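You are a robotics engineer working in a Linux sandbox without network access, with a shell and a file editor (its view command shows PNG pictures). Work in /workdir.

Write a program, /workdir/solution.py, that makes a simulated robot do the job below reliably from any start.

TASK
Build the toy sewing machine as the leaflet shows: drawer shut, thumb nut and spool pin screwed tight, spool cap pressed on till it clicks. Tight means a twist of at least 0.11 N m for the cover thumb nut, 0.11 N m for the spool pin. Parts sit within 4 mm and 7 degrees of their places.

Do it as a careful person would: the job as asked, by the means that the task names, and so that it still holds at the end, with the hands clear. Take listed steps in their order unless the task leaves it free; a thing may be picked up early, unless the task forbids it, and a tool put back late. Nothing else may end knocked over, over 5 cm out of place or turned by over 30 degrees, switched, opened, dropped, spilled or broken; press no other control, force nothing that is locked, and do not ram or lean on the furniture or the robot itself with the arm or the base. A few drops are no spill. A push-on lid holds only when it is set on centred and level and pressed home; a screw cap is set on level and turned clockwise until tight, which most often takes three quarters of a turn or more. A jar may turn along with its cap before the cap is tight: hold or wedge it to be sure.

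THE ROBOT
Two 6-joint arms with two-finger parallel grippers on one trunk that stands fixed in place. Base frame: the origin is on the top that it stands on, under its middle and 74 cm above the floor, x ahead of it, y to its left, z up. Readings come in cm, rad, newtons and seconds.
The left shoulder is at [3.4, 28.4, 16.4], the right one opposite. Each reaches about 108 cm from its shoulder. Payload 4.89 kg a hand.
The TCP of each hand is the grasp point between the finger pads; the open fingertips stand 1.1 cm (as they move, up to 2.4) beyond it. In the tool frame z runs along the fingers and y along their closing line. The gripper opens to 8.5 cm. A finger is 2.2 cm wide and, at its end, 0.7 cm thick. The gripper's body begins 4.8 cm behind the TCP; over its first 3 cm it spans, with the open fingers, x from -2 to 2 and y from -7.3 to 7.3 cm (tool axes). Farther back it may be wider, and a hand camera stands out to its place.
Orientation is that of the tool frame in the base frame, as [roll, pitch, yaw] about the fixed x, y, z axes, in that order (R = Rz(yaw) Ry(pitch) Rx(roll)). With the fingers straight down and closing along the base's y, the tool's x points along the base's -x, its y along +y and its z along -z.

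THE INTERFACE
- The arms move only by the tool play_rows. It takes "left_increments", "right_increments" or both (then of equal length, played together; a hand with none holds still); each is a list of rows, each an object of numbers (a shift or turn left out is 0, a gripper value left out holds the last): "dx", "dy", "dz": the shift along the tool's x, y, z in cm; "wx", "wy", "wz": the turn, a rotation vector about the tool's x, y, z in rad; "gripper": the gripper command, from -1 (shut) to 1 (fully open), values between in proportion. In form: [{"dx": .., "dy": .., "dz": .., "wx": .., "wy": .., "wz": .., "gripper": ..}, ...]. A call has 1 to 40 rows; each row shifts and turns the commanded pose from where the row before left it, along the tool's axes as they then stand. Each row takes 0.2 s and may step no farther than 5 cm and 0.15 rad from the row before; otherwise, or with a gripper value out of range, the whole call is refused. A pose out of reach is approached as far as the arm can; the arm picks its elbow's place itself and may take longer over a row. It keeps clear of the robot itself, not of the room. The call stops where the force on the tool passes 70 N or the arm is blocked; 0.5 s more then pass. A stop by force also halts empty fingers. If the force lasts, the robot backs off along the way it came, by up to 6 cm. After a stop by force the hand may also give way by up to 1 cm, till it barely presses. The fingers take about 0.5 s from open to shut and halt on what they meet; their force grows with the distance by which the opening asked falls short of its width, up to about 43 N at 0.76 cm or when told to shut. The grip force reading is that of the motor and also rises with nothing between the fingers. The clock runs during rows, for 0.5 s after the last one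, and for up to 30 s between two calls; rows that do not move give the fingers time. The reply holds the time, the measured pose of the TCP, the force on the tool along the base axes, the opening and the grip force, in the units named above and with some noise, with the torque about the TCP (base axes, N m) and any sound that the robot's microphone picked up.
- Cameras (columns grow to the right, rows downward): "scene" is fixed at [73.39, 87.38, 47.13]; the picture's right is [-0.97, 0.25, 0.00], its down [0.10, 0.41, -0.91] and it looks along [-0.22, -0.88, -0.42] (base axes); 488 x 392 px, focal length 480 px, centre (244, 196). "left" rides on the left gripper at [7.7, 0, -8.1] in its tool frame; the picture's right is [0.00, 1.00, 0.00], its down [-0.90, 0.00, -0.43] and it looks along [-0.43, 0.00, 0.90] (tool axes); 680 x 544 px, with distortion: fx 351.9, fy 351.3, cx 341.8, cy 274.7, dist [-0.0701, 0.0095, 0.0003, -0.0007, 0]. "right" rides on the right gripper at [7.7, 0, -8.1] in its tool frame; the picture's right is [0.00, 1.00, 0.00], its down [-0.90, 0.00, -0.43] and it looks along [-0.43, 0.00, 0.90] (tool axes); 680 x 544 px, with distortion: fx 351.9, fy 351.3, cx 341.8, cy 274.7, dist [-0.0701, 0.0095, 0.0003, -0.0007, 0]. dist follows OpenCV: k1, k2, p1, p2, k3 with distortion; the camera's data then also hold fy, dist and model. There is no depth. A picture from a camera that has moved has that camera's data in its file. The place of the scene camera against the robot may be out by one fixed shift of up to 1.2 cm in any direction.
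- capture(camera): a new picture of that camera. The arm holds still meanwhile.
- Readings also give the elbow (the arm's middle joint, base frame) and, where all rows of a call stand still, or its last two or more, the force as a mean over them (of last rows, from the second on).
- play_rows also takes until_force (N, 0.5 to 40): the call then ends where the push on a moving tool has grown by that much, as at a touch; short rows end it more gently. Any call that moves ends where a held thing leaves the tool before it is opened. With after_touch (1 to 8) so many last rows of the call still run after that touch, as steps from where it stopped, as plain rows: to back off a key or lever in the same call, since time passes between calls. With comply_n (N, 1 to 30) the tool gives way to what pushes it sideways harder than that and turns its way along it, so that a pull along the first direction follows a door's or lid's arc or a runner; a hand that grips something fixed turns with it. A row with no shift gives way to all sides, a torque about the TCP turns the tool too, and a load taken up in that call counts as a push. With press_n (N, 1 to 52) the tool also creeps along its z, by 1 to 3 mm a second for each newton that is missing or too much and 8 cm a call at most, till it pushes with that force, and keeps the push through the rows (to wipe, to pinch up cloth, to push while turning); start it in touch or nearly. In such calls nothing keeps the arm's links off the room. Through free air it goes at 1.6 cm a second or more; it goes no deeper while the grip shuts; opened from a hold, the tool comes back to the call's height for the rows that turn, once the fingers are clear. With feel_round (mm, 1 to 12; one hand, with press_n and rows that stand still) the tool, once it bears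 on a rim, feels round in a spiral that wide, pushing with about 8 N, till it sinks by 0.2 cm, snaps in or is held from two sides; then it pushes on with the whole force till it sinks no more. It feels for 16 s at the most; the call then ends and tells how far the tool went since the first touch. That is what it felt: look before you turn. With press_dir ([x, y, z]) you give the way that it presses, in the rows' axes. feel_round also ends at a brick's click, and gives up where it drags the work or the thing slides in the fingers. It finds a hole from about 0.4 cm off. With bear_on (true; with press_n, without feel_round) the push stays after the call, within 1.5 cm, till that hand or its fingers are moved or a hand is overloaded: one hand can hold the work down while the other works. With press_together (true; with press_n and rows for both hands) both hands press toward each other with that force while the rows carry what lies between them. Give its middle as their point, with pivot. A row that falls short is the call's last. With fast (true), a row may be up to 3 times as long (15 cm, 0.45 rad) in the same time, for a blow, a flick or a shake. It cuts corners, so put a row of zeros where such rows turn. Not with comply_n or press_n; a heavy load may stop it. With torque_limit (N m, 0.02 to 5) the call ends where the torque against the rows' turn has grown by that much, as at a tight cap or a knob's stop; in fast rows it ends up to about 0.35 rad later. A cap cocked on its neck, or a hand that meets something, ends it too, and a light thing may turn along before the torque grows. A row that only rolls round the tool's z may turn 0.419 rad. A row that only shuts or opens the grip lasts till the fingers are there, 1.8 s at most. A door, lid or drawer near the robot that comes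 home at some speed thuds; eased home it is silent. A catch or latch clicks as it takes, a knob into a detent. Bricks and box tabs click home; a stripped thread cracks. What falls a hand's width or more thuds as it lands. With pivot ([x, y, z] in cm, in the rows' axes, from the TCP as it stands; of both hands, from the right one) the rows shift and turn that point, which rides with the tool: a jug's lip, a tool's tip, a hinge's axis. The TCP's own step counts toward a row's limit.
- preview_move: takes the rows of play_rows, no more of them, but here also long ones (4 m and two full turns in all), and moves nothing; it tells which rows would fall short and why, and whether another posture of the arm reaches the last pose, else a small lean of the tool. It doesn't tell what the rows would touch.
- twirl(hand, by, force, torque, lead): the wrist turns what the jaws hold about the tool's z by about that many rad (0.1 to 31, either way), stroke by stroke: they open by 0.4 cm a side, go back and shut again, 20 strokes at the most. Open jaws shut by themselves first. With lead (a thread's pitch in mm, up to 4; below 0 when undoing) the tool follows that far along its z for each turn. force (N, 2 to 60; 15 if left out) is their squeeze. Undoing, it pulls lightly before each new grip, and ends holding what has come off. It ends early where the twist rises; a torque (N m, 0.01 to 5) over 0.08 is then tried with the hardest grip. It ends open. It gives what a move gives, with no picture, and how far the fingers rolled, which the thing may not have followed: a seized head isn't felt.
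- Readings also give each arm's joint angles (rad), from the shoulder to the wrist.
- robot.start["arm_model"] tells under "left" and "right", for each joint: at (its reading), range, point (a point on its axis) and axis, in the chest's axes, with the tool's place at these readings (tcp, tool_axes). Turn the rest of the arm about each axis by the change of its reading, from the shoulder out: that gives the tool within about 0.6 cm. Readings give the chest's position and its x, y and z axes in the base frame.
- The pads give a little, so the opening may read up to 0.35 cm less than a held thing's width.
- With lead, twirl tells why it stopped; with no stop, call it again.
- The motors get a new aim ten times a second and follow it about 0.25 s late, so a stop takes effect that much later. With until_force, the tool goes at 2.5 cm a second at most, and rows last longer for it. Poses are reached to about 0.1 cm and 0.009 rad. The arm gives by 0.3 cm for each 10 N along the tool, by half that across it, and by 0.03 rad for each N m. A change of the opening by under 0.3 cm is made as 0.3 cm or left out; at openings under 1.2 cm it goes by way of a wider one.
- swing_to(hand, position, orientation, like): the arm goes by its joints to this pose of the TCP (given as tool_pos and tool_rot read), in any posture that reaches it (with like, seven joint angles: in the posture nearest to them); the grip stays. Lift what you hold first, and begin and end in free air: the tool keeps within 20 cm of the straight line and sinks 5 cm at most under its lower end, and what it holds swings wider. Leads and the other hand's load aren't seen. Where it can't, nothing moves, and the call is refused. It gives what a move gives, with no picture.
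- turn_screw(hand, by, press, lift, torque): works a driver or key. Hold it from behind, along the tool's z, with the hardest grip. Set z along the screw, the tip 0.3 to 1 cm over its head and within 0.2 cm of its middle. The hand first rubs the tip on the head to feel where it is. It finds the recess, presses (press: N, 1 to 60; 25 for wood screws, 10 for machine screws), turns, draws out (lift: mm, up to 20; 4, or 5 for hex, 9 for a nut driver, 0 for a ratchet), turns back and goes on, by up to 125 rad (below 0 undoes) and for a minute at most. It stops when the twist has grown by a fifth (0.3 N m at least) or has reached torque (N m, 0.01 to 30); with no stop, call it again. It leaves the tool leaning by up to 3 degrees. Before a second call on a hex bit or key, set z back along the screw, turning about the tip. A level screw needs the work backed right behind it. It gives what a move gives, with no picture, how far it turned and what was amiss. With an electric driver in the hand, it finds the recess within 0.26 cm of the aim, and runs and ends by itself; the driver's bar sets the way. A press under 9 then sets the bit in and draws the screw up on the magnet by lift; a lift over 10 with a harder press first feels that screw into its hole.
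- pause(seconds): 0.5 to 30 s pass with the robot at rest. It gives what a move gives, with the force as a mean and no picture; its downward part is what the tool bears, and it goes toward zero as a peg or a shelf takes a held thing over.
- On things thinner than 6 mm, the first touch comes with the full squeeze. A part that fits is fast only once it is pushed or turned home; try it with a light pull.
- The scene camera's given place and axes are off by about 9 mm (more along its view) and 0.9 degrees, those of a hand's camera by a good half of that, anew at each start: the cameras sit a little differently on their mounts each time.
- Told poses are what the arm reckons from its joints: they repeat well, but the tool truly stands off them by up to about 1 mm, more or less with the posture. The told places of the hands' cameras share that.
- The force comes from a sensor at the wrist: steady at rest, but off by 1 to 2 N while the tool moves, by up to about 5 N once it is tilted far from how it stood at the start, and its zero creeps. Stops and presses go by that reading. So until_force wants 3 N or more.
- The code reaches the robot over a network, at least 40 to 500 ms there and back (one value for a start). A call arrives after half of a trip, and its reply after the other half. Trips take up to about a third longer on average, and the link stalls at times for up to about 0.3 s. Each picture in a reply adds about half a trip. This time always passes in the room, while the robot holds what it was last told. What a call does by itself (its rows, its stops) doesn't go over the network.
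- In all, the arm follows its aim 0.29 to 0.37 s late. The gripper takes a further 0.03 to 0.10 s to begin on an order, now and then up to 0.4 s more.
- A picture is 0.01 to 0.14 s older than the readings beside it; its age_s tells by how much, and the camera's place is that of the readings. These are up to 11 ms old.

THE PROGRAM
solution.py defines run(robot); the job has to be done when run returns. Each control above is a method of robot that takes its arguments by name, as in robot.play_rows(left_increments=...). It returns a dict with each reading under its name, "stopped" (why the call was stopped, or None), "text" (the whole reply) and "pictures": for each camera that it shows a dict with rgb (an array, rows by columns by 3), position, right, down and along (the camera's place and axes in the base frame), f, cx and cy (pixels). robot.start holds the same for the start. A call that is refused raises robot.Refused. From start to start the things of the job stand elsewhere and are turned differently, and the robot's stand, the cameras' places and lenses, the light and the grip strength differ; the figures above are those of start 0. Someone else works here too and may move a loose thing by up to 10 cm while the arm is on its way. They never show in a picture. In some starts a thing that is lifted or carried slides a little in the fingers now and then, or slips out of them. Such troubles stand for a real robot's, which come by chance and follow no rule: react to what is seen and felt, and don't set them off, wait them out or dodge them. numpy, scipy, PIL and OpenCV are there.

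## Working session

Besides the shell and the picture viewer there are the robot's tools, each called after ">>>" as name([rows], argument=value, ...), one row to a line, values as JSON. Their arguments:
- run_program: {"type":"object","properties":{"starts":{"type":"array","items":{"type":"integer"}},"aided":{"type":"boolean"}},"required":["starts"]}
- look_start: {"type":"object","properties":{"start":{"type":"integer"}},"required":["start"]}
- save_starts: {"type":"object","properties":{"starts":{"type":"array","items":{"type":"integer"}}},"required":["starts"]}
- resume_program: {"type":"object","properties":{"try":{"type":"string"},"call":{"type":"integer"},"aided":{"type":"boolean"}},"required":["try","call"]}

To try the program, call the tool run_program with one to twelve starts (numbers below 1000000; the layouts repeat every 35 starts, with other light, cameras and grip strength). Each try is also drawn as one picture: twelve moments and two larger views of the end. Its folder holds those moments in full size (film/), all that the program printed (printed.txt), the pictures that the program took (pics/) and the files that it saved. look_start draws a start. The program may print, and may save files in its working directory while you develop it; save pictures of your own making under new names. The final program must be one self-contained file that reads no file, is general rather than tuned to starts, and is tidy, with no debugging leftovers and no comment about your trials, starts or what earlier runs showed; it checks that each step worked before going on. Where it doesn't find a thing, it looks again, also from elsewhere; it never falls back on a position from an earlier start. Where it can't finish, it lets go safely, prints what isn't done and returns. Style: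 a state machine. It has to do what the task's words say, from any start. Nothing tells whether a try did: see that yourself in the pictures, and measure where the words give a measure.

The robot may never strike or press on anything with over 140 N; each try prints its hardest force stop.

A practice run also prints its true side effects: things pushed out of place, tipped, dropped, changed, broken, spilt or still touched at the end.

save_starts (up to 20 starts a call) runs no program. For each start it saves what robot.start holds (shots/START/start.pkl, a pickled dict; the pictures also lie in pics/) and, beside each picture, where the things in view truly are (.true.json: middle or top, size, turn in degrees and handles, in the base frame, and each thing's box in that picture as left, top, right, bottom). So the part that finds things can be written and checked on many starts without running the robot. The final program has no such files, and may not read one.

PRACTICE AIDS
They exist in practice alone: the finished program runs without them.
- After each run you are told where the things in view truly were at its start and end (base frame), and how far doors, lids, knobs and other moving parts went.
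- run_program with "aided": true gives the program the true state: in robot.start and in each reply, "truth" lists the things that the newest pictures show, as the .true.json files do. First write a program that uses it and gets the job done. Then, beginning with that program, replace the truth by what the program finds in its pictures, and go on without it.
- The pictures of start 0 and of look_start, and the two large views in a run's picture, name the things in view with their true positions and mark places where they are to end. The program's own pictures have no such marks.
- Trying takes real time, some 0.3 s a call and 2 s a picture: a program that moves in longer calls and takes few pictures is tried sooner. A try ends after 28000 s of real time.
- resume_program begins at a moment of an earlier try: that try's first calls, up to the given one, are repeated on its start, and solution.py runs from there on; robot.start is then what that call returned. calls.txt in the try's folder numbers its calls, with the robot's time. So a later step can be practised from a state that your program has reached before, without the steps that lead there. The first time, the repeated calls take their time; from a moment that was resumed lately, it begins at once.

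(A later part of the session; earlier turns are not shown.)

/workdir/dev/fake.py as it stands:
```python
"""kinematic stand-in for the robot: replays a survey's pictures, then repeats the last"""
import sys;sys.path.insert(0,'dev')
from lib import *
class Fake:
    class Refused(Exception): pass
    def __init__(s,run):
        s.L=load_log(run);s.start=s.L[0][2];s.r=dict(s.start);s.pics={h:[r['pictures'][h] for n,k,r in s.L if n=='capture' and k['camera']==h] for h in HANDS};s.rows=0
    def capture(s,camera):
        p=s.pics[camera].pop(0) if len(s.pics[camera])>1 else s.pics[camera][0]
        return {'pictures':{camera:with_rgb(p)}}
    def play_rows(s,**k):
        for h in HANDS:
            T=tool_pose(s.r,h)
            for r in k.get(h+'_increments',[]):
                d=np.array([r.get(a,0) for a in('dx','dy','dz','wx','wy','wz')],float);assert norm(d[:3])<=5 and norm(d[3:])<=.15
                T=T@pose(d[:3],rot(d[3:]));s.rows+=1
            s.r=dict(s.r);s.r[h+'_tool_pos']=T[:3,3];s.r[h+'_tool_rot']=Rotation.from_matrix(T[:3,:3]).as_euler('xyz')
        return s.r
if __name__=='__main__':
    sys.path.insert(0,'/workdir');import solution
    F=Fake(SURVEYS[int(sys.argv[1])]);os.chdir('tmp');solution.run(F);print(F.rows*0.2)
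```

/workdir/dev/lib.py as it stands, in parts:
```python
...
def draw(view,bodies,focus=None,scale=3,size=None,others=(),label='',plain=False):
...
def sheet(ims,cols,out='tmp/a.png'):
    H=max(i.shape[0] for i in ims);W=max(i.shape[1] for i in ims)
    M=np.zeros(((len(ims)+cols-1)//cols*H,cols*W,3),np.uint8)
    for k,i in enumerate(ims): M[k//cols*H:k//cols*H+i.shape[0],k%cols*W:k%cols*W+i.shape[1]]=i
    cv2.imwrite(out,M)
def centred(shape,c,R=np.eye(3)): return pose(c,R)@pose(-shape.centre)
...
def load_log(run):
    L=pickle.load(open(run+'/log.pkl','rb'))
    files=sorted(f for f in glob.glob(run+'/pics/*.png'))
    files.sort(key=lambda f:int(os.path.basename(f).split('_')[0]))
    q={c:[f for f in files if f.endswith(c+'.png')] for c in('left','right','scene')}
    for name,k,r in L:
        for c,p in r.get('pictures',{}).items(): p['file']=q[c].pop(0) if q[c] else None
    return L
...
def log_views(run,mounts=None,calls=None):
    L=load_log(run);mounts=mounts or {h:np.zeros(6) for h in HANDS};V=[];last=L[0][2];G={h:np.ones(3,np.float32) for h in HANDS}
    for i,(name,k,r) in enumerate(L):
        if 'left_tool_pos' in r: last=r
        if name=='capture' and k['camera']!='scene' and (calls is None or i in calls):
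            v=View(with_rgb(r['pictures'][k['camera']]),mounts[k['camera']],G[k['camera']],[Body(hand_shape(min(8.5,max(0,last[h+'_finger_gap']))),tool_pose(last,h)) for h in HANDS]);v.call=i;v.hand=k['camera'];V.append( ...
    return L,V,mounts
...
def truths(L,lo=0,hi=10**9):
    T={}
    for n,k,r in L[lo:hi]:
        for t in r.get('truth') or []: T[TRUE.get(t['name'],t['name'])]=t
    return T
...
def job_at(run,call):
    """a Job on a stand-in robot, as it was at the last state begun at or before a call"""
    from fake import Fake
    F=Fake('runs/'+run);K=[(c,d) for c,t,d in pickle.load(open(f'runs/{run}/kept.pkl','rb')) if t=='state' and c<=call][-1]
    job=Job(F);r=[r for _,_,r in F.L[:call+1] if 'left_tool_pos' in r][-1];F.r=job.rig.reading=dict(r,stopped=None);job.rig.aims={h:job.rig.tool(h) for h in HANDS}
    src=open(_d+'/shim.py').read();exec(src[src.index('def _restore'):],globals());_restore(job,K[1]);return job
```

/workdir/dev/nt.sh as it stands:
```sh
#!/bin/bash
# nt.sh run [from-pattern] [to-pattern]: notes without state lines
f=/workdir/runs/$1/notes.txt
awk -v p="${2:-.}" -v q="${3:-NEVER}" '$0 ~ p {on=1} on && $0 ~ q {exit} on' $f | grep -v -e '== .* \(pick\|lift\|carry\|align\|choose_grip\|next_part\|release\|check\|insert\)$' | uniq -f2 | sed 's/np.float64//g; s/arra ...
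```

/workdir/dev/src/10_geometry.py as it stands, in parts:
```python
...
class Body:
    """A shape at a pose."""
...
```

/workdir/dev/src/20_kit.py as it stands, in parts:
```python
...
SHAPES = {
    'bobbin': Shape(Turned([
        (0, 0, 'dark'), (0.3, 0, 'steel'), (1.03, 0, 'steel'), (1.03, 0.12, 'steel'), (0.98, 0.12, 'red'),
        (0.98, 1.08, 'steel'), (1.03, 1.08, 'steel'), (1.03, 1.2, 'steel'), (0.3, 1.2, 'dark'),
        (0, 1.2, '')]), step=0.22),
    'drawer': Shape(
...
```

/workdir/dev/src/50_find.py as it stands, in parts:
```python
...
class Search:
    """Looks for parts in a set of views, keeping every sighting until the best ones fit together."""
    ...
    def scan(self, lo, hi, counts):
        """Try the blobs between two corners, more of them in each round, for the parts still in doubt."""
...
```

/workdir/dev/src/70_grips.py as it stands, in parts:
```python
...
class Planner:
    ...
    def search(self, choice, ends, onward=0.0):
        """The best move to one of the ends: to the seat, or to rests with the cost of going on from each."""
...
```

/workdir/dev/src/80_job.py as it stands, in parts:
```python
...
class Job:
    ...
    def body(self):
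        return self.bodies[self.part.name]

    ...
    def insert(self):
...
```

>>> run_program(starts=[19,12,13,0], aided=true)

```text
start 19: the program ran to its end; ended at 2247 s after 780 calls; force stops 0; side effects: none; picture: runs/023_start19/film.png
truly, at the start (base frame, cm): toy drawer middle [64.2, -19.3, 1.8], turned 11.0 degrees; toy bobbin middle [61.5, 33.9, 1.6], turned 169.0 degrees; toy needle plate middle [59.5, -10.0, 2.2], turned 90.0 degrees; toy thimble middle [34.7, 50.6, 0.9], turned -1.0 degrees; toy pincushion middle [60.7, 47.8, 2.5], turned -76.0 degrees; toy pillar middle [48.3, 39.8, 4.9], turned 145.0 degrees; tension knob middle [57.4, 41.5, 4.0], turned 90.0 degrees; toy arm middle [38.5, -15.6, 4.6], turned 90.0 degrees; handwheel shaft middle [52.0, -14.9, 4.1], turned 90.0 degrees; top cover middle [45.5, -18.0, 1.7], turned 90.0 degrees; needle bar middle [39.0, 37.4, 6.0], turned 90.0 degrees; presser bar middle [39.0, 42.6, 6.7], turned 90.0 degrees; toy spool middle [63.3, 2.2, 3.2], turned -119.0 degrees; cover thumb nut middle [62.8, 41.0, 1.7], turned -95.0 degrees; spool pin middle [34.0, 21.5, 2.2], turned 61.0 degrees; spool cap middle [58.9, 10.6, 1.7], turned 89.0 degrees
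truly, at the end (base frame, cm): toy drawer middle [49.0, 10.7, 2.6], turned 90.0 degrees; toy needle plate middle [45.3, 3.1, 4.9], turned -89.0 degrees; toy thimble middle [49.6, 10.8, 5.5], turned 77.0 degrees; toy pincushion middle [41.2, 10.6, 5.9], turned -169.0 degrees; toy pillar middle [45.3, 17.1, 8.3], turned 91.0 degrees; tension knob middle [47.3, 17.2, 8.2], turned 92.0 degrees; toy arm middle [45.2, 10.0, 12.9], turned 89.0 degrees; handwheel shaft middle [46.0, 14.3, 13.2], turned 89.0 degrees; top cover middle [45.2, 12.7, 14.7], turned 90.0 degrees; needle bar middle [45.8, 2.0, 11.8], turned -17.0 degrees; presser bar middle [44.4, 4.2, 11.1], turned 34.0 degrees; toy spool middle [44.2, 16.1, 19.8], turned -107.0 degrees; cover thumb nut middle [44.2, 9.7, 16.1], turned 89.0 degrees; spool pin middle [44.2, 16.2, 19.1], turned -117.0 degrees; spool cap middle [44.2, 16.2, 22.8], turned -144.0 degrees; yellow t-shirt middle [33.9, -42.3, 3.2], its own corners (two of the hem, then the upper outer ends) [[33.5, -34.4, 0.1], [34.4, -41.6, 0.1], [24.1, -47.2, 0.1], [41.6, -36.8, 0.1]], the middle of its top edge [31.7, -50.7, 0.5], 20% lying open
pincushion: it has slid in the fingers, or its seat has moved
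knob: it has slid in the fingers, or its seat has moved
shaft: the left hand fell short: stopped in row 8 (left hand): the held thing left the tool; the commanded pose is now the measured one
shaft: it does not go into its seat
The sewing machine is built.
calls 781 cpu 176

start 12: the program ran to its end; ended at 1286 s after 506 calls; force stops 0; side effects: none; picture: runs/023_start12/film.png
truly, at the start (base frame, cm): toy drawer middle [57.1, -39.3, 1.7], turned -44.0 degrees; toy bobbin middle [33.4, 24.5, 1.0], turned 91.0 degrees; toy needle plate middle [59.5, -20.0, 2.2], turned 90.0 degrees; toy thimble middle [66.6, -2.4, 0.9], turned 87.0 degrees; toy pincushion middle [54.7, 15.8, 2.5], turned -26.0 degrees; toy pillar middle [50.2, 29.2, 4.9], turned -57.0 degrees; tension knob middle [57.4, 31.5, 4.0], turned 90.0 degrees; toy arm middle [38.0, -29.5, 4.6], turned 87.0 degrees; handwheel shaft middle [52.0, -24.9, 4.1], turned 90.0 degrees; top cover middle [45.5, -28.0, 1.7], turned 90.0 degrees; needle bar middle [39.0, 27.4, 6.0], turned 90.0 degrees; presser bar middle [39.0, 32.6, 6.7], turned 90.0 degrees; toy spool middle [56.6, -12.6, 3.2], turned -44.0 degrees; cover thumb nut middle [42.8, 34.2, 1.7], turned 167.0 degrees; spool pin middle [63.3, 36.1, 2.2], turned -101.0 degrees; spool cap middle [59.5, 7.1, 1.7], turned 78.0 degrees
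truly, at the end (base frame, cm): toy drawer middle [48.9, 0.9, 2.6], turned 90.0 degrees; toy needle plate middle [45.2, -6.7, 4.9], turned -90.0 degrees; toy thimble middle [49.4, 0.9, 5.5], turned -86.0 degrees; toy pincushion middle [41.1, 0.8, 5.9], turned -96.0 degrees; toy pillar middle [45.1, 7.4, 8.3], turned 89.0 degrees; tension knob middle [47.2, 7.3, 8.2], turned 91.0 degrees; toy arm middle [45.2, 0.3, 12.8], turned 90.0 degrees; handwheel shaft middle [46.0, 4.5, 13.2], turned 90.0 degrees; top cover middle [45.5, -28.1, 1.7], turned 89.0 degrees; needle bar middle [39.0, 27.4, 6.0], turned 90.0 degrees; presser bar middle [39.0, 32.6, 6.7], turned 90.0 degrees; toy spool middle [56.6, -12.6, 3.2], turned -44.0 degrees; cover thumb nut middle [42.8, 34.2, 1.7], turned 167.0 degrees; spool pin middle [63.4, 36.1, 2.2], turned -101.0 degrees; spool cap middle [59.5, 7.1, 1.7], turned 78.0 degrees; yellow t-shirt middle [33.9, -52.3, 3.2], its own corners (two of the hem, then the upper outer ends) [[33.5, -44.4, 0.1], [34.3, -51.6, 0.1], [24.1, -57.2, 0.1], [41.6, -46.8, 0.1]], the middle of its top edge [31.7, -60.7, 0.5], 20% lying open
drawer: it does not go into its seat
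cover: the right hand fell short: stopped in row 3 (right hand): the held thing left the tool; the commanded pose is now the measured one
cover: it did not come away
cover: the right hand fell short: stopped in row 4 (right hand): the held thing left the tool; the commanded pose is now the measured one
dev stop
calls 507 cpu 140

start 13: the program ran to its end; ended at 372 s after 147 calls; force stops 0; side effects: toy cap is still touched; picture: runs/023_start13/film.png
truly, at the start (base frame, cm): toy drawer middle [56.5, -36.0, 2.0], turned -84.0 degrees; toy bobbin middle [47.2, 38.7, 1.2], turned -104.0 degrees; toy needle plate middle [59.5, -20.0, 2.2], turned 90.0 degrees; toy thimble middle [53.1, 25.7, 2.1], turned -65.0 degrees; toy pincushion middle [53.4, 21.0, 2.5], turned 4.0 degrees; toy pillar middle [38.9, 21.8, 4.9], turned -99.0 degrees; tension knob middle [57.4, 31.5, 4.0], turned 90.0 degrees; toy arm middle [38.5, -25.6, 4.6], turned 90.0 degrees; handwheel shaft middle [64.9, -1.8, 2.2], turned -169.0 degrees; top cover middle [45.5, -28.0, 1.7], turned 90.0 degrees; needle bar middle [39.0, 27.4, 6.0], turned 90.0 degrees; presser bar middle [39.0, 32.6, 6.7], turned 90.0 degrees; toy spool middle [67.2, 7.3, 1.5], turned 77.0 degrees; cover thumb nut middle [35.4, 33.7, 1.7], turned 80.0 degrees; spool pin middle [60.0, 15.6, 2.3], turned 53.0 degrees; spool cap middle [57.2, 5.5, 1.7], turned 135.0 degrees
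truly, at the end (base frame, cm): toy drawer middle [56.5, -36.0, 2.0], turned -84.0 degrees; toy bobbin middle [55.4, 16.4, 2.0], turned -167.0 degrees; toy needle plate middle [59.5, -20.0, 2.2], turned 90.0 degrees; toy thimble middle [53.1, 25.7, 2.1], turned -65.0 degrees; toy pincushion middle [53.4, 21.0, 2.5], turned 4.0 degrees; toy pillar middle [38.9, 21.8, 4.9], turned -99.0 degrees; tension knob middle [57.4, 31.5, 4.0], turned 90.0 degrees; toy arm middle [38.5, -25.6, 4.6], turned 90.0 degrees; handwheel shaft middle [64.9, -1.8, 2.2], turned -169.0 degrees; top cover middle [45.5, -28.0, 1.7], turned 90.0 degrees; needle bar middle [39.0, 27.4, 6.0], turned 90.0 degrees; presser bar middle [39.0, 32.6, 6.7], turned 90.0 degrees; toy spool middle [67.2, 7.3, 1.5], turned 77.0 degrees; cover thumb nut middle [35.4, 33.7, 1.7], turned 80.0 degrees; spool pin middle [60.0, 15.6, 2.2], turned 52.0 degrees; spool cap middle [45.4, -7.2, 6.0], turned 157.0 degrees
bobbin: the left hand fell short: stopped in row 18 (left hand): the held thing left the tool; the commanded pose is now the measured one
bobbin: it has slid in the fingers, or its seat has moved
bobbin: it has slid in the fingers, or its seat has moved
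bobbin: it is not to be seen in the fingers
dev stop
calls 148 cpu 59

start 0: the program ran to its end; ended at 2186 s after 682 calls; force stops 0; side effects: none; picture: runs/023_start0/film.png
truly, at the start (base frame, cm): toy drawer middle [57.5, -28.5, 2.0], turned -148.0 degrees; toy bobbin middle [45.0, 43.7, 1.1], turned 23.0 degrees; toy needle plate middle [54.5, -15.0, 2.2], turned 90.0 degrees; toy thimble middle [60.4, 20.9, 0.9], turned 81.0 degrees; toy pincushion middle [57.9, 8.0, 2.5], turned -75.0 degrees; toy pillar middle [38.3, 25.5, 4.9], turned -106.0 degrees; tension knob middle [52.4, 36.5, 4.0], turned 90.0 degrees; toy arm middle [33.5, -20.6, 4.6], turned 90.0 degrees; handwheel shaft middle [47.0, -19.9, 4.1], turned 90.0 degrees; top cover middle [40.5, -23.0, 1.7], turned 90.0 degrees; needle bar middle [34.0, 32.4, 6.0], turned 90.0 degrees; presser bar middle [34.0, 37.6, 6.7], turned 90.0 degrees; toy spool middle [29.8, 1.5, 3.2], turned -108.0 degrees; cover thumb nut middle [54.4, 42.2, 1.7], turned -131.0 degrees; spool pin middle [48.9, 30.0, 2.2], turned 123.0 degrees; spool cap middle [51.7, 0.2, 1.7], turned -78.0 degrees
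truly, at the end (base frame, cm): toy drawer middle [43.8, 6.3, 2.6], turned 94.0 degrees; toy needle plate middle [40.5, -1.5, 4.9], turned -86.0 degrees; toy thimble middle [44.3, 6.3, 5.5], turned 75.0 degrees; toy pillar middle [39.6, 12.5, 8.3], turned 94.0 degrees; tension knob middle [41.8, 12.6, 8.2], turned 91.0 degrees; toy arm middle [40.0, 5.4, 12.9], turned 93.0 degrees; handwheel shaft middle [40.6, 9.6, 13.2], turned 93.0 degrees; top cover middle [39.9, 8.1, 14.7], turned 93.0 degrees; needle bar middle [41.2, -2.6, 11.8], turned -35.0 degrees; presser bar middle [39.7, -0.5, 11.1], turned 28.0 degrees; toy spool middle [38.6, 11.4, 19.8], turned -83.0 degrees; cover thumb nut middle [39.0, 4.9, 16.1], turned 172.0 degrees; spool pin middle [38.7, 11.4, 19.1], turned 170.0 degrees; spool cap middle [38.7, 11.4, 22.8], turned -2.0 degrees; yellow t-shirt middle [28.9, -47.3, 3.2], its own corners (two of the hem, then the upper outer ends) [[28.5, -39.4, 0.1], [29.3, -46.6, 0.1], [19.1, -52.2, 0.1], [36.6, -41.8, 0.1]], the middle of its top edge [26.7, -55.7, 0.5], 20% lying open
The sewing machine is built.
calls 683 cpu 155
```

```bash
cd /workdir; dev/nt.sh 023_start13 | grep -v -e neighbour | cut -c1-200 | head -90
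```

```text
[0] == survey
[32] missing set()
[49] mounts [-.07 .35 -.22 .00 .00 .00] [-.30 .03 -.57 -. -.00 .00] [45.48 .01 .99]
[49] == find_missing
[49] == bobbin centre_leaflet
[53] leaflet .42 2 [ .05 -.14 -.00] [24.47 3.91 13.28]
[56] pushed leaflet left [-.43 -. -.90] [25.72 25.58 17.74 ] [-.00 -3.79 -. ] [-.39 .25 .31]
[61] leaflet .49 2 [-.46 .12 .01] [24.58 .06 13.28]
[61] == bobbin locate
[67] located .47 .08 .05 [47.16 39.14 1.60] tilt 138.25
[67] plan left True 3.99 1.20 2.04 4.04 [-.01 -.74 .66 -.01 -.66 -.74] [-.18 .98 . -. . -1. ]
[70] before pick [.69] [91.] 4.00
[73] gripped 2.07 [-.14 .33 1.63] 35.50
[75] >> {} heard: thud / r18 the held thing left the tool F [.7, .2, .9] gap .00
[75] TROUBLE the left hand fell short: r18 the held thing left the tool
[75] == bobbin recover
[77] == bobbin locate
[83] located .03 .60 .18 [46.24 17.29 21.12] tilt 158.81
[83] == bobbin search
[91] find_near bobbin [([57.21, 5.69, 1.56])]
[91] == bobbin locate
[97] located .23 .35 .27 [57.37 5.31 1.07] tilt 8.15
[97] plan right True 2.63 1.20 2.04 4.04 [-.75 .64 -.14 .10 -.09 -.99 ] [-.33 -.94 -. -. . -1. ]
[101] before pick [.43] [69.] 4.00
[104] gripped 1.78 [-.07 -.44 .72] 35.60
[112] machine .53 [ .04 .02 -.00]
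[112] held [.19 .2 .16] 3
[112] aligned: in tool [ .06 -.15 .05 -.21 .14 -.00]
[112] TROUBLE it has slid in the fingers, or its seat has moved
[112] == bobbin recover
[112] == bobbin withdraw
[113] == bobbin put_back
[118] == bobbin locate
[124] located .24 .35 .16 [57.11 5.63 2.39] tilt 164.08
[124] plan left True 2.85 1.30 2.04 4.04 [ .07 .95 .27 .02 .27 -.96] [-.22 .97 . -. . -1. ]
[128] before pick [.42] [86.] 4.07
[131] gripped 1.81 [ .67 -.2 .42] 35.30
[139] machine .50 [ .01 -.01 -.00]
[139] held [.14 .23 .24] 3
[139] aligned: in tool [-.35 .05 .18 -.02 -.29 .00]
[139] TROUBLE it has slid in the fingers, or its seat has moved
[139] == bobbin recover
[139] == bobbin withdraw
[140] plan left True .96 0 1.80 3.80 [-.22 .97 .00 -.00 .00 -1. ] [-.28 .91 .29 -.11 .27 -.95]
[147] machine .41 [-.00 .00 .00]
[147] held [.19 .18 .11] 3
[147] TROUBLE it is not to be seen in the fingers
[147] == bobbin recover
```

```bash
cd /workdir && dev/nt.sh 023_start12 'cover locate' | grep -v -e neighbour | cut -c1-200 | head -70
```

```text
[432] == cover locate
[438] located .71 .11 .00 [ 45.53 -28.05 1.01] tilt .28
[438] plan right True 1.24 .63 4.20 6.20 [-.00 -1. .00 -.00 -.00 -1. ] [ .00 -1. -.03 -. .03 -1. ]
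[442] before pick [.80] [112.] 6.23
[445] gripped 4.22 [-.16 1.32 1.39] 32.40
[447] >> {} r3 the held thing left the tool F [.0, 1.5, .7] gap .00
[447] TROUBLE the right hand fell short: r3 the held thing left the tool
[447] == cover recover
[449] == cover locate
[455] located .06 .49 .02 [ 45.66 -27.84 10.93] tilt 1.34
[455] == cover search
[463] find_near cover [([ 45.48, -28.09, 1.70])]
[463] == cover locate
[469] located .72 .01 .02 [ 45.45 -28.09 1.00] tilt 1.15
[469] plan right True 1.35 .63 4.20 6.20 [ .00 1. -.00 -.02 -.00 -1. ] [-.00 1. .03 -. .03 -1. ]
[472] before pick [.75] [121.] 6.19
[475] gripped 4.22 [-.04 1.68 1.44] 32.40
[476] >> {'until_force': 15} r6 the held thing left the tool F [-.3, 1.9, .5] gap .84
[476] TROUBLE it did not come away
[476] == cover recover
[478] == cover locate
[484] located .07 1.24 .03 [ 45.45 -27.87 2.29] tilt .86
[484] == cover search
[492] find_near cover [([ 45.45, -28.08, 1.70])]
[492] == cover locate
[498] located .70 .02 .00 [ 45.44 -28.10 1.00] tilt .52
[498] plan right True 2.44 .74 4.20 6.20 [-.00 -1. .00 -.00 -.00 -1. ] [ .00 -1. -.03 -. .03 -1. ]
[501] before pick [.86] [112.] 6.23
[504] gripped 4.22 [.43 1.7 1.11] 32.70
[506] >> {} r4 the held thing left the tool F [-.4, 1.5, .7] gap .00
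[506] TROUBLE the right hand fell short: r4 the held thing left the tool
[506] == cover recover
```

```bash
cd /workdir && cat > tmp/t38.py <<'E'
import sys;sys.path.insert(0,'dev')
from lib import *
run=sys.argv[1];L=load_log('runs/'+run);h=sys.argv[2]
for i in eval(sys.argv[3]):
    n,k,r=L[i]
    if n!='capture': print(i,n,{a:(len(b) if 'incr' in a else b) for a,b in k.items() if a!='press_dir'},r['time'],r.get(h+'_tool_pos'),r.get(h+'_wrist_force'),r[h+'_moment'],r[h+'_finger_gap'],r[h+'_grasp_force'],(r.get('stopped') or '')[:60])
E
python3 tmp/t38.py 023_start12 right "[*range(441,449),*range(473,478),*range(502,507)]"; grep -n 'cover locate' -A12 runs/023_start0/notes.txt | grep -e gripped -e plan | cut -c1-200;  grep -n 'cover locate' -A12 runs/023_start19/notes.txt | grep -e gripped -e plan | cut -c1-200; grep -c 'left the tool' runs/0[12]*/notes.txt | grep -v ':0'
```

```text
441 play_rows {'right_increments': 19} 1151.9 [45.62, -27.36, 6.54] [0.4, 1.4, 1.1] [-0.22, 0.04, -0.02] 6.23 0.1 
443 play_rows {'right_increments': 9, 'until_force': 8} 1154.8 [45.61, -27.41, 4.07] [0.0, 1.6, 1.1] [-0.24, -0.02, 0.02] 6.23 0.0 
444 play_rows {'right_increments': 5, 'until_force': 8} 1156.6 [45.56, -27.34, 3.57] [-0.3, 1.1, 1.4] [-0.16, -0.05, 0.01] 6.23 0.1 
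445 play_rows {'right_increments': 3} 1158.2 [45.56, -27.34, 3.58] [-0.3, 1.3, 1.1] [-0.19, -0.06, 0.02] 4.22 32.4 
446 play_rows {'right_increments': 6, 'until_force': 15} 1160.2 [45.55, -27.37, 6.1] [0.2, 1.3, 0.4] [-0.16, 0.03, -0.02] 4.22 32.0 
447 play_rows {'right_increments': 20} 1161.6 [45.57, -27.36, 13.06] [0.0, 1.5, 0.7] [-0.22, -0.01, -0.01] 0.0 26.4 stopped in row 3 (right hand): the held thing left the tool;
448 play_rows {'right_increments': 3} 1163.4 [45.57, -27.35, 13.05] [0.2, 1.4, 0.9] [-0.2, 0.02, -0.01] 5.02 0.1 
473 play_rows {'right_increments': 9, 'until_force': 8} 1218.8 [45.57, -28.24, 4.12] [-0.2, 1.7, 0.9] [-0.25, -0.04, 0.0] 6.19 0.0 
474 play_rows {'right_increments': 5, 'until_force': 8} 1220.5 [45.56, -28.26, 3.6] [-0.1, 1.4, 1.1] [-0.2, 0.0, 0.0] 6.19 0.1 
475 play_rows {'right_increments': 3} 1222.1 [45.56, -28.26, 3.62] [-0.2, 1.7, 1.6] [-0.22, -0.03, -0.01] 4.22 32.4 
476 play_rows {'right_increments': 6, 'until_force': 15} 1224.3 [45.5, -28.24, 6.12] [-0.3, 1.9, 0.5] [-0.28, -0.03, 0.0] 0.84 3.4 stopped in row 6 (right hand): the held thing left the tool;
477 play_rows {'right_increments': 3} 1226.1 [45.5, -28.24, 6.12] [0.1, 1.6, 0.9] [-0.23, 0.03, -0.01] 5.05 0.0 
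502 play_rows {'right_increments': 9, 'until_force': 8} 1278.8 [45.44, -27.45, 4.26] [-0.1, 1.5, 1.2] [-0.21, -0.03, -0.01] 6.19 0.0 
503 play_rows {'right_increments': 5, 'until_force': 8} 1280.6 [45.44, -27.42, 3.8] [0.5, 1.7, 1.0] [-0.24, 0.06, 0.0] 6.19 0.0 
504 play_rows {'right_increments': 3} 1282.2 [45.45, -27.41, 3.81] [0.5, 1.8, 1.3] [-0.29, 0.1, -0.01] 4.22 32.7 
505 play_rows {'right_increments': 6, 'until_force': 15} 1284.2 [45.42, -27.41, 6.3] [0.3, 2.0, 0.4] [-0.28, 0.04, -0.01] 4.22 32.6 
506 play_rows {'right_increments': 20} 1285.6 [45.46, -27.41, 16.9] [-0.4, 1.5, 0.7] [-0.24, -0.06, -0.02] 0.0 17.5 stopped in row 4 (right hand): the held thing left the tool;
304-[417 104s] plan right True 1.224 0.638 4.200 5.600 [ 0.014 -1.    -0.001 -0.001  0.001 -1.   ] [-0.003 -1.    -0.031 -0.004  0.031 -1.   ]
307-[423 104s] gripped 4.190 [-0.45 -0.08  1.07] 42.500
378-[491 125s] plan left True 1.250 0.638 4.200 6.200 [ 0.001  1.     0.005 -0.02   0.005 -1.   ] [-0.018  0.999  0.035  0.004  0.035 -0.999]
381-[498 125s] gripped 4.200 [-0.12  0.21  1.19] 29.900
runs/014_start2/notes.txt:2
runs/015_start2/notes.txt:2
runs/021_start12/notes.txt:2
runs/023_start12/notes.txt:5
runs/023_start13/notes.txt:2
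runs/023_start19/notes.txt:2
```

```bash
cd /workdir && cat > tmp/t39.py <<'E'
import glob,re,collections
D=collections.defaultdict(list);S=collections.defaultdict(list)
for f in sorted(glob.glob('runs/0[12]*/notes.txt')):
    part=None;w=None
    for l in open(f):
        m=re.search(r'== (.*) (\w+)$',l)
        if m: part=m[1]
        m=re.search(r'plan \w+ \w+ \S+ \S+ (\S+)',l)
        if m: w=float(m[1])
        m=re.search(r'gripped (\S+)',l)
        if m and w: D[part,w].append(round(float(m[1])-w,2))
        m=re.search(r'located (\S+)',l)
        if m: S[part].append(round(float(m[1]),2))
for k in sorted(D): print(k,sorted(D[k]))
for k in S: print(k,sorted(S[k]))
E
python3 tmp/t39.py | cut -c1-260
cat > tmp/t40.py <<'E'
import sys;sys.path.insert(0,'dev')
from t_plan import *
job=job_at('023_start13',83);L,V,m=log_views('runs/023_start13',job.rig.mounts,range(84,92))
for v in V: v.grey[:]=job.rig.greys[v.hand]
place=job.body.centre*[1,1,0]
S=Search(V,['bobbin'],job.bodies);t=time.time();f=S.scan(place+[-15,-15,.3],place+[15,15,20],(3,6,12));print(time.time()-t)
print([(round(s,2),b.centre) for s,n,b in S.sightings],S.tried)
T=truths(L,84,92);print(T['bobbin'])
b=Body(SHAPES['bobbin'],centred(SHAPES['bobbin'],T['bobbin']['centre']))
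sheet([draw(v,[],scale=1) for v in V],2)
E
python3 tmp/t40.py
```

```text
('arm', 4.2) [-0.01, -0.01, 0.0, 0.0, 0.01, 0.02, 0.02, 0.02]
('bobbin', 2.04) [-0.26, -0.23, -0.04, -0.04, -0.04, -0.04, -0.04, -0.03, -0.03, 0.01, 0.03, 0.03, 0.03, 0.03, 0.03, 0.03, 0.04, 0.04, 0.05, 0.05, 0.05, 0.05, 0.05, 0.05]
('cap', 1.8) [-0.04, -0.04, -0.02, -0.02, -0.01, 0.0, 0.0, 0.01, 0.01]
('cover', 4.2) [-0.01, -0.01, 0.0, 0.0, 0.01, 0.01, 0.01, 0.01, 0.01, 0.02, 0.02, 0.02, 0.02, 0.02]
('drawer', 1.4) [-0.04, -0.04, -0.04, -0.03, 0.01]
('drawer', 4.9) [-0.04, -0.04, -0.04, -0.04, -0.04, -0.03, -0.02, -0.02, -0.02, -0.02, -0.02, -0.02, -0.02, -0.02, -0.02, -0.02, -0.02, -0.02, -0.02, -0.02]
('knob', 2.8) [-0.08, -0.06, -0.05, -0.05, -0.05, -0.04, -0.03, -0.03]
('needle bar', 1.4) [-0.05, -0.04, -0.03, -0.03, -0.03, -0.03]
('nut', 2.44) [-0.08, -0.05, 0.04, 0.04, 0.04, 0.05]
('pillar', 4.2) [-0.01, 0.0, 0.0, 0.02, 0.02]
('pillar', 5.0) [-0.01, 0.0, 0.0, 0.0, 0.0, 0.0, 0.02, 0.02]
('pin', 0.58) [0.03]
('pin', 2.46) [-0.01, -0.01, -0.01, -0.01, 0.02, 0.02, 0.02, 0.02, 0.02, 0.02, 0.02, 0.02, 0.02, 0.03]
('pincushion', 3.25) [-0.1, -0.1, -0.1, -0.06, -0.06, -0.05, -0.05, -0.05, -0.01, -0.01, -0.01, -0.01, 0.01]
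('plate', 4.8) [-0.01, -0.01, -0.01, 0.0, 0.01, 0.01, 0.01, 0.01, 0.01, 0.01, 0.01]
('presser bar', 1.4) [-0.05, -0.04, -0.03, -0.03, -0.03, -0.03]
('shaft', 0.8) [-0.02]
('shaft', 1.4) [0.01]
('shaft', 5.6) [-0.07, -0.05, -0.05, -0.05, -0.04, -0.03, -0.03, -0.03, 0.0]
('spool', 3.0) [0.07, 0.08, 0.08, 0.08, 0.08, 0.08]
('thimble', 1.88) [-0.04, -0.03, 0.0, 0.0, 0.01, 0.01, 0.04, 0.05, 0.05, 0.05, 0.05, 0.06, 0.06, 0.06]
bobbin [0.02, 0.03, 0.04, 0.24, 0.24, 0.3, 0.34, 0.38, 0.39, 0.4, 0.41, 0.42, 0.42, 0.42, 0.42, 0.42, 0.44, 0.45, 0.47, 0.47, 0.47, 0.48, 0.48, 0.48, 0.49, 0.5, 0.52, 0.52, 0.52, 0.53, 0.56]
drawer [0.01, 0.02, 0.02, 0.25, 0.25, 0.34, 0.34, 0.35, 0.35, 0.36, 0.36, 0.38, 0.38, 0.39, 0.39, 0.39, 0.4, 0.4, 0.41, 0.41, 0.41, 0.41, 0.41, 0.42, 0.44, 0.44, 0.46, 0.51]
plate [0.49, 0.49, 0.54, 0.58, 0.59, 0.59, 0.6, 0.6, 0.6, 0.67, 0.71]
pincushion [0.28, 0.29, 0.31, 0.32, 0.33, 0.33, 0.33, 0.33, 0.36, 0.37, 0.38, 0.38, 0.4]
thimble [0.32, 0.37, 0.39, 0.41, 0.43, 0.44, 0.46, 0.47, 0.47, 0.49, 0.52, 0.52, 0.54, 0.57]
pillar [0.39, 0.39, 0.4, 0.44, 0.45, 0.46, 0.47, 0.48, 0.5, 0.5, 0.51, 0.52, 0.53]
knob [0.24, 0.34, 0.35, 0.4, 0.41, 0.41, 0.44, 0.46]
arm [0.42, 0.46, 0.48, 0.54, 0.56, 0.58, 0.59, 0.62]
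shaft [0.03, 0.04, 0.36, 0.41, 0.46, 0.47, 0.53, 0.54, 0.55, 0.55, 0.55, 0.56, 0.56]
cover [0.04, 0.07, 0.08, 0.15, 0.44, 0.47, 0.5, 0.57, 0.58, 0.62, 0.65, 0.66, 0.67, 0.7, 0.71, 0.72, 0.72, 0.72]
nut [0.42, 0.45, 0.46, 0.47, 0.49, 0.49, 0.5, 0.5, 0.51, 0.52, 0.53, 0.54, 0.63]
pin [0.3, 0.32, 0.33, 0.35, 0.36, 0.37, 0.39, 0.39, 0.39, 0.43, 0.48, 0.49, 0.49, 0.5, 0.52]
needle bar [0.4, 0.44, 0.48, 0.5, 0.5, 0.52]
presser bar [0.33, 0.35, 0.36, 0.36, 0.42, 0.45]
spool [0.37, 0.38, 0.42, 0.46, 0.47, 0.48]
cap [0.44, 0.49, 0.5, 0.51, 0.52, 0.55, 0.57, 0.59, 0.66]
1.766136646270752
[(np.float64(0.33), array([57.216,  5.695,  1.563]))] {'bobbin': []}
{'name': 'toy bobbin', 'centre': [55.4, 16.4, 2.0], 'size': [2.1, 2.0, 1.2], 'yaw': -167.0, 'tilt': 90, 'foot_top_z': [0.6, 3.4]}
```

View /workdir/tmp/a.png

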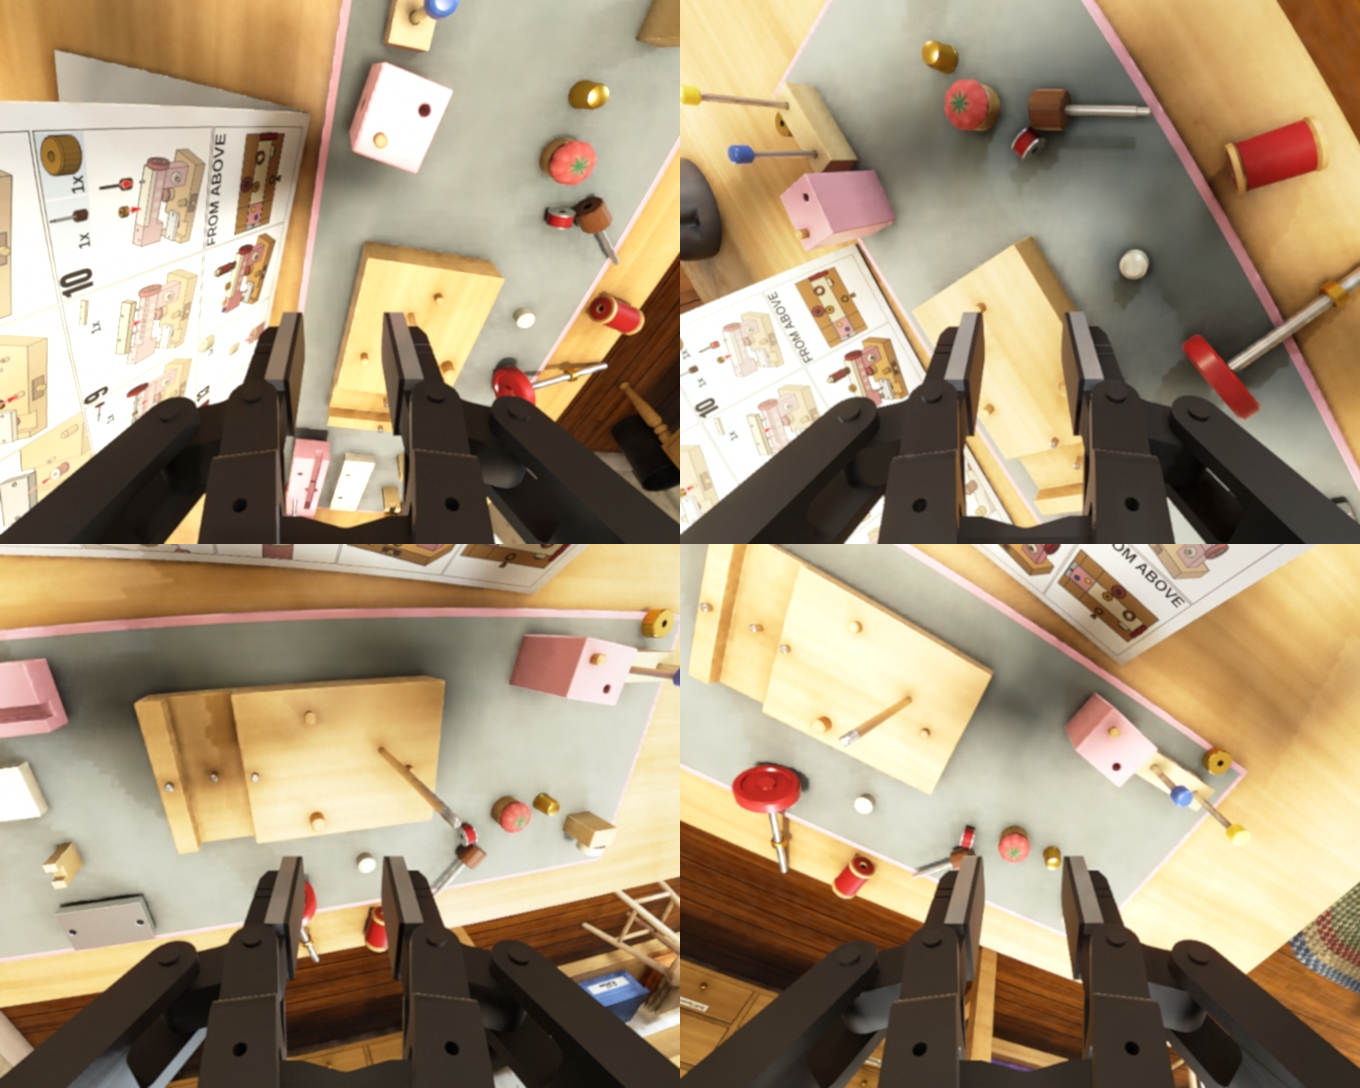

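```bash
cd /workdir && dev/nt.sh 023_start19 'pincushion locate' 'cover locate' | grep -v -e neighbour -e 'before pick' -e gripped| cut -c1-170; dev/nt.sh 023_start12 'drawer steady' 'plate locate' | grep -v -e neighbour -e 'before pick' -e gripped| cut -c1-170
```

```text
[217] == pincushion locate
[223] located .30 .07 .24 [60.70 47.87 1.05] tilt 1.60
[223] plan left True 1.45 .90 3.25 5.25 [-.88 -.46 .02 -.02 .00 -1. ] [-.99 .04 . -. . -1. ]
[241] machine .43 [.03 .07 .00]
[241] held [.33 .33 .33 ] 3
[241] aligned: in tool [ .07 .11 .34 -.00 .00 -. ]
[241] TROUBLE it has slid in the fingers, or its seat has moved
[241] == pincushion recover
[241] == pincushion withdraw
[242] plan left True .05 0 3.10 5.10 [-.99 .04 .00 -.00 .00 -1. ] [-.42 .90 -.00 -.00 -.00 -1. ]
[252] machine .46 [ .04 .08 -.00]
[252] held [.41 .41 .41] 3
[252] aligned: in tool [ .00 -.06 .03 -.01 .02 -. ]
[253] advance 1.70 [1.63 .07 .00] [ .19 -.55 -.01]
[254] advance 1.30 [1.30 .06 .00] [ .06 -.28 .04]
[255] advance .40 [.34 .06 .00] [ .14 -.47 -.68]
[256] advance 0 [.04 .01 .00] [ .11 -.62 2.78]
[263] machine .50 [-.04 -.08 -.00]
[263] check [.42 .47 .46] .01 .02 .00
[263] == thimble locate
[269] located .32 .10 .04 [34.84 49.57 .96] tilt 85.83
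[269] plan left True 4.17 1.46 1.88 3.88 [ .04 -.75 .65 .03 -.65 -.75] [ .26 .65 -.70 -.26 -.65 -.70]
[284] machine .41 [.02 .15 . ]
[284] held [.36 .36 .35] 3
[284] aligned: in tool [-.00 -.06 -.01 -.00 .02 .00]
[285] advance 2.20 [2.24 .04 .00] [-.92 -2.65 -1.4 ]
[286] advance 1.80 [1.87 .02 .00] [-.97 -2.43 -1.75]
[287] advance .90 [.87 .03 .00] [-1.58 -6.38 -.07]
[288] advance 0 [.05 .05 .00] [-1.43 -2.7 1.22]
[295] machine .52 [ .04 -.09 .00]
[295] check [.50 .54 .54 ] .06 .03 .00
[295] == pillar locate
[301] located .39 .04 .00 [48.35 39.83 1.03 ] tilt .01
[301] plan left True 1.04 .40 5.00 7.00 [-.55 -.79 .25 -.14 -.21 -.96] [-.96 -.00 .25 -.25 -.00 -.96]
[315] machine .46 [-.11 .14 .00]
[315] held [.36 .36 .36] 3
[315] aligned: in tool [ .03 .02 .02 .00 -. -.00]
[316] advance 12.90 [12.93 .02 .00] [-.32 -.83 -1.59]
[317] advance 12.50 [12.53 .02 .00] [-.33 -.88 -1.4 ]
[318] advance 11.60 [11.64 .02 .00] [-.2 -.75 -1.17]
[319] advance 1.10 [1.05 .01 .00] [ .01 -1.15 -1.54]
[320] >> {'until_force': 5} r11 TOUCH F [-.4, -.6, .3] gap 5.00
[320] advance 0 [.00 .03 .00] [-.4 -.6 .3]
[327] machine .54 [ .08 -.05 -.00]
[327] check [.42 .43 .43] -.01 .03 .00
[327] == knob locate
[333] located .35 .04 .06 [57.57 41.61 3.98] tilt 91.28
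[333] plan left True 3.45 1.61 2.80 4.80 [-.95 -.05 .28 -.28 -.01 -.96 ] [-.96 .00 .26 -.26 .00 -.96]
[349] machine .43 [-.13 .09 -. ]
[349] held [.09 .32 .31] 3
[349] aligned: in tool [ .36 .09 .12 -.00 .00 .00]
[349] TROUBLE it has slid in the fingers, or its seat has moved
[349] == knob recover
[349] == knob withdraw
[350] plan left True 1.29 0 2.70 4.70 [-.96 .00 .26 -.26 -.00 -.96] [-.96 -.00 .24 -.24 -.00 -.96]
[357] machine .41 [-.06 .03 -.00]
[357] held [.32 .32 .32] 3
[357] aligned: in tool [ .02 -.01 .01 . .00 -.00]
[357] == knob steady
[361] steadied [[-4.53 -6.07 4.37]] [-3.24 -3.35 13.67]
[362] advance 2.20 [2.17 .07 .00] [-.12 -.55 -.27]
[363] advance 1.80 [1.75 .03 .00] [-.18 -.5 -.96]
[364] advance .90 [.89 .02 .00] [ .1 -.68 -.49]
[365] advance 0 [-.08 .05 .00] [-.22 -.84 -1.14]
[373] machine .55 [ .10 -.01 -. ]
[373] check [.39 .44 .44] .04 .04 .00
[373] == arm locate
[380] located .45 .10 .00 [ 38.56 -15.49 3.03] tilt .50
[380] plan left True .66 .40 4.20 6.20 [-.00 1. -.00 -.00 -.00 -1. ] [-.00 1. . -. . -1. ]
[391] look: no way right
[394] machine .41 [-.19 .07 .00]
[394] held [.32 .31 .36] 3
[394] aligned: in tool [ .02 -.02 .03 -.01 .00 -.00]
[395] advance 5.90 [5.89 .03 . ] [ .09 -.44 -2.41]
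[396] advance 5.50 [5.48 .02 . ] [ .35 -.18 -2.26]
[397] advance 4.60 [4.60 .01 . ] [-.03 -.4 -2.57]
[398] advance 1.10 [1.12 .03 .00] [ 1.25 -.89 -1.42]
[399] advance 0 [.03 .07 .00] [ 2.45 -1.1 -1.46]
[401] look: no way left
[401] look: no way right
[407] machine .44 [ .00 -.05 .00]
[407] check [.28 .38 .36 ] -.20 .13 .03
[407] == shaft locate
[413] located .47 .04 .00 [52.07 -9.16 4.13] tilt 89.89
[413] plan left True 1.44 .91 5.60 7.60 [-.00 1. .00 -. .00 -1. ] [ .01 .99 .03 . .03 -1. ]
[422] >> {} r8 the held thing left the tool F [-.1, .0, -.6] gap .00
[422] TROUBLE the left hand fell short: r8 the held thing left the tool
[422] == shaft recover
[424] == shaft locate
[430] located .03 .53 .02 [50.87 -5.39 19.11] tilt 90.77
[430] == shaft search
[438] find_near shaft [([ 52.00, -13.28, 4.15])]
[438] == shaft locate
[444] located .41 .02 .00 [52.04 -7.67 4.12] tilt 90.26
[444] plan right True 1.74 .78 5.60 7.60 [-.00 -.96 -.25 .00 .25 -.96] [-.01 -.95 -.28 .00 .28 -.95]
[459] machine .41 [ .02 -.03 .00]
[459] held [.34 .34 .34] 3
[459] aligned: in tool [-.01 -.05 .08 -.00 -.00 -.00]
[460] advance 2.20 [2.16 .04 .00] [-.48 -.02 -.88]
[461] advance 1.80 [1.81 .04 .00] [-.53 -.1 -.72]
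[462] advance .90 [.81 .01 .00] [-.05 -.14 -.79]
[463] >> {'until_force': 5} r7 TOUCH F [.2, .7, -1.0] gap 5.53
[463] advance 0 [.44 .05 .00] [ .2 .7 -1. ]
[464] >> {'press_n': 5, 'feel_round': 2.5} went: [.07, .07, -.34] / r3 it sank and bears again, or is held from two sides F [-.8, -1.5, .3] gap 5.53
[464] felt [.26 .09 .03] [.13 .27 3.88]
[464] TROUBLE it does not go into its seat
[464] == shaft recover
[464] == shaft withdraw
[466] plan right True 1.08 0 5.50 7.50 [-.01 -.95 -.29 -.02 .29 -.95] [-.00 -.95 -.28 .00 .28 -.95]
[468] look: no way left
[474] machine .43 [-.02 -.07 .00]
[474] held [.34 .34 .33] 3
[474] aligned: in tool [-.02 .02 .00 -. -.01 -.00]
[475] advance 2.20 [2.16 .06 .00] [-.34 -.26 -1.15]
[476] advance 1.80 [1.73 .09 .00] [-.67 -.29 -.99]
[477] advance .90 [.91 .04 .00] [-.13 -.02 -.67]
[478] >> {'until_force': 5} r9 TOUCH F [-.1, .4, -1.3] gap 5.53
[478] advance 0 [.35 .08 .00] [-.1 .4 -1.3]
[485] machine .54 [-.10 .06 .00]
[485] check [.57 .56 .57] .00 .03 .00
[168] == drawer steady
[172] steadied [[-5.26 -1.53 6.03]] [-.4 4.15 18.09]
[173] advance 6.70 [6.76 .08 .00] [.03 .24 .24]
[174] advance 6.30 [6.38 .06 .00] [.04 .47 .25]
[175] >> {'until_force': 5} r7 TOUCH F [.1, .2, .7] gap 4.86
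[175] advance 5.40 [6.03 .06 .00] [.1 .2 .7]
[176] >> {'press_n': 5, 'feel_round': 2.5} went: [-.02, .23, -.02] F [3.8, -.9, -1.6] gap 4.86
[176] felt [5.99 .30 .02] [4.91 .91 .51]
[176] TROUBLE it does not go into its seat
[176] == drawer recover
[177] == drawer withdraw
[179] plan right True .22 0 4.90 6.90 [ 1. .00 -.00 -.00 .03 -.99] [ 1. .00 -.00 -.00 .03 -.99]
[186] machine .53 [-.07 -.02 -.00]
[186] held [.43 .43 .43] 3
[186] aligned: in tool [-.06 .00 .01 -.00 -.00 -.00]
[186] == drawer steady
[189] steadied [[-5.39 -1.48 6.02]] [-1.77 4.61 17.98]
[190] advance 6.70 [6.63 .06 .00] [.05 .31 .5 ]
[191] advance 6.30 [6.19 .04 .00] [-.03 .46 .55]
[192] >> {'until_force': 5} r7 TOUCH F [.6, .6, .1] gap 4.86
[192] advance 5.40 [5.94 .10 .00] [.6 .6 .1]
[193] >> {'press_n': 5, 'feel_round': 2.5} went: [-3.6, .0, .03] / r3 it sank and bears again, or is held from two sides F [.7, .5, -.3] gap 4.86
[193] felt [2.34 .12 .03] [ 2.8 -.22 .46]
[196] == drawer push
[200] >> {'until_force': 4} r10 TOUCH F [1.2, .5, .7] gap .00
[200] pushed 2.34 2.32 [1.2 .5 .7]
[206] machine .47 [-.02 -.02 .00]
[206] check [.35 .31 .36] .00 .04 .00
```

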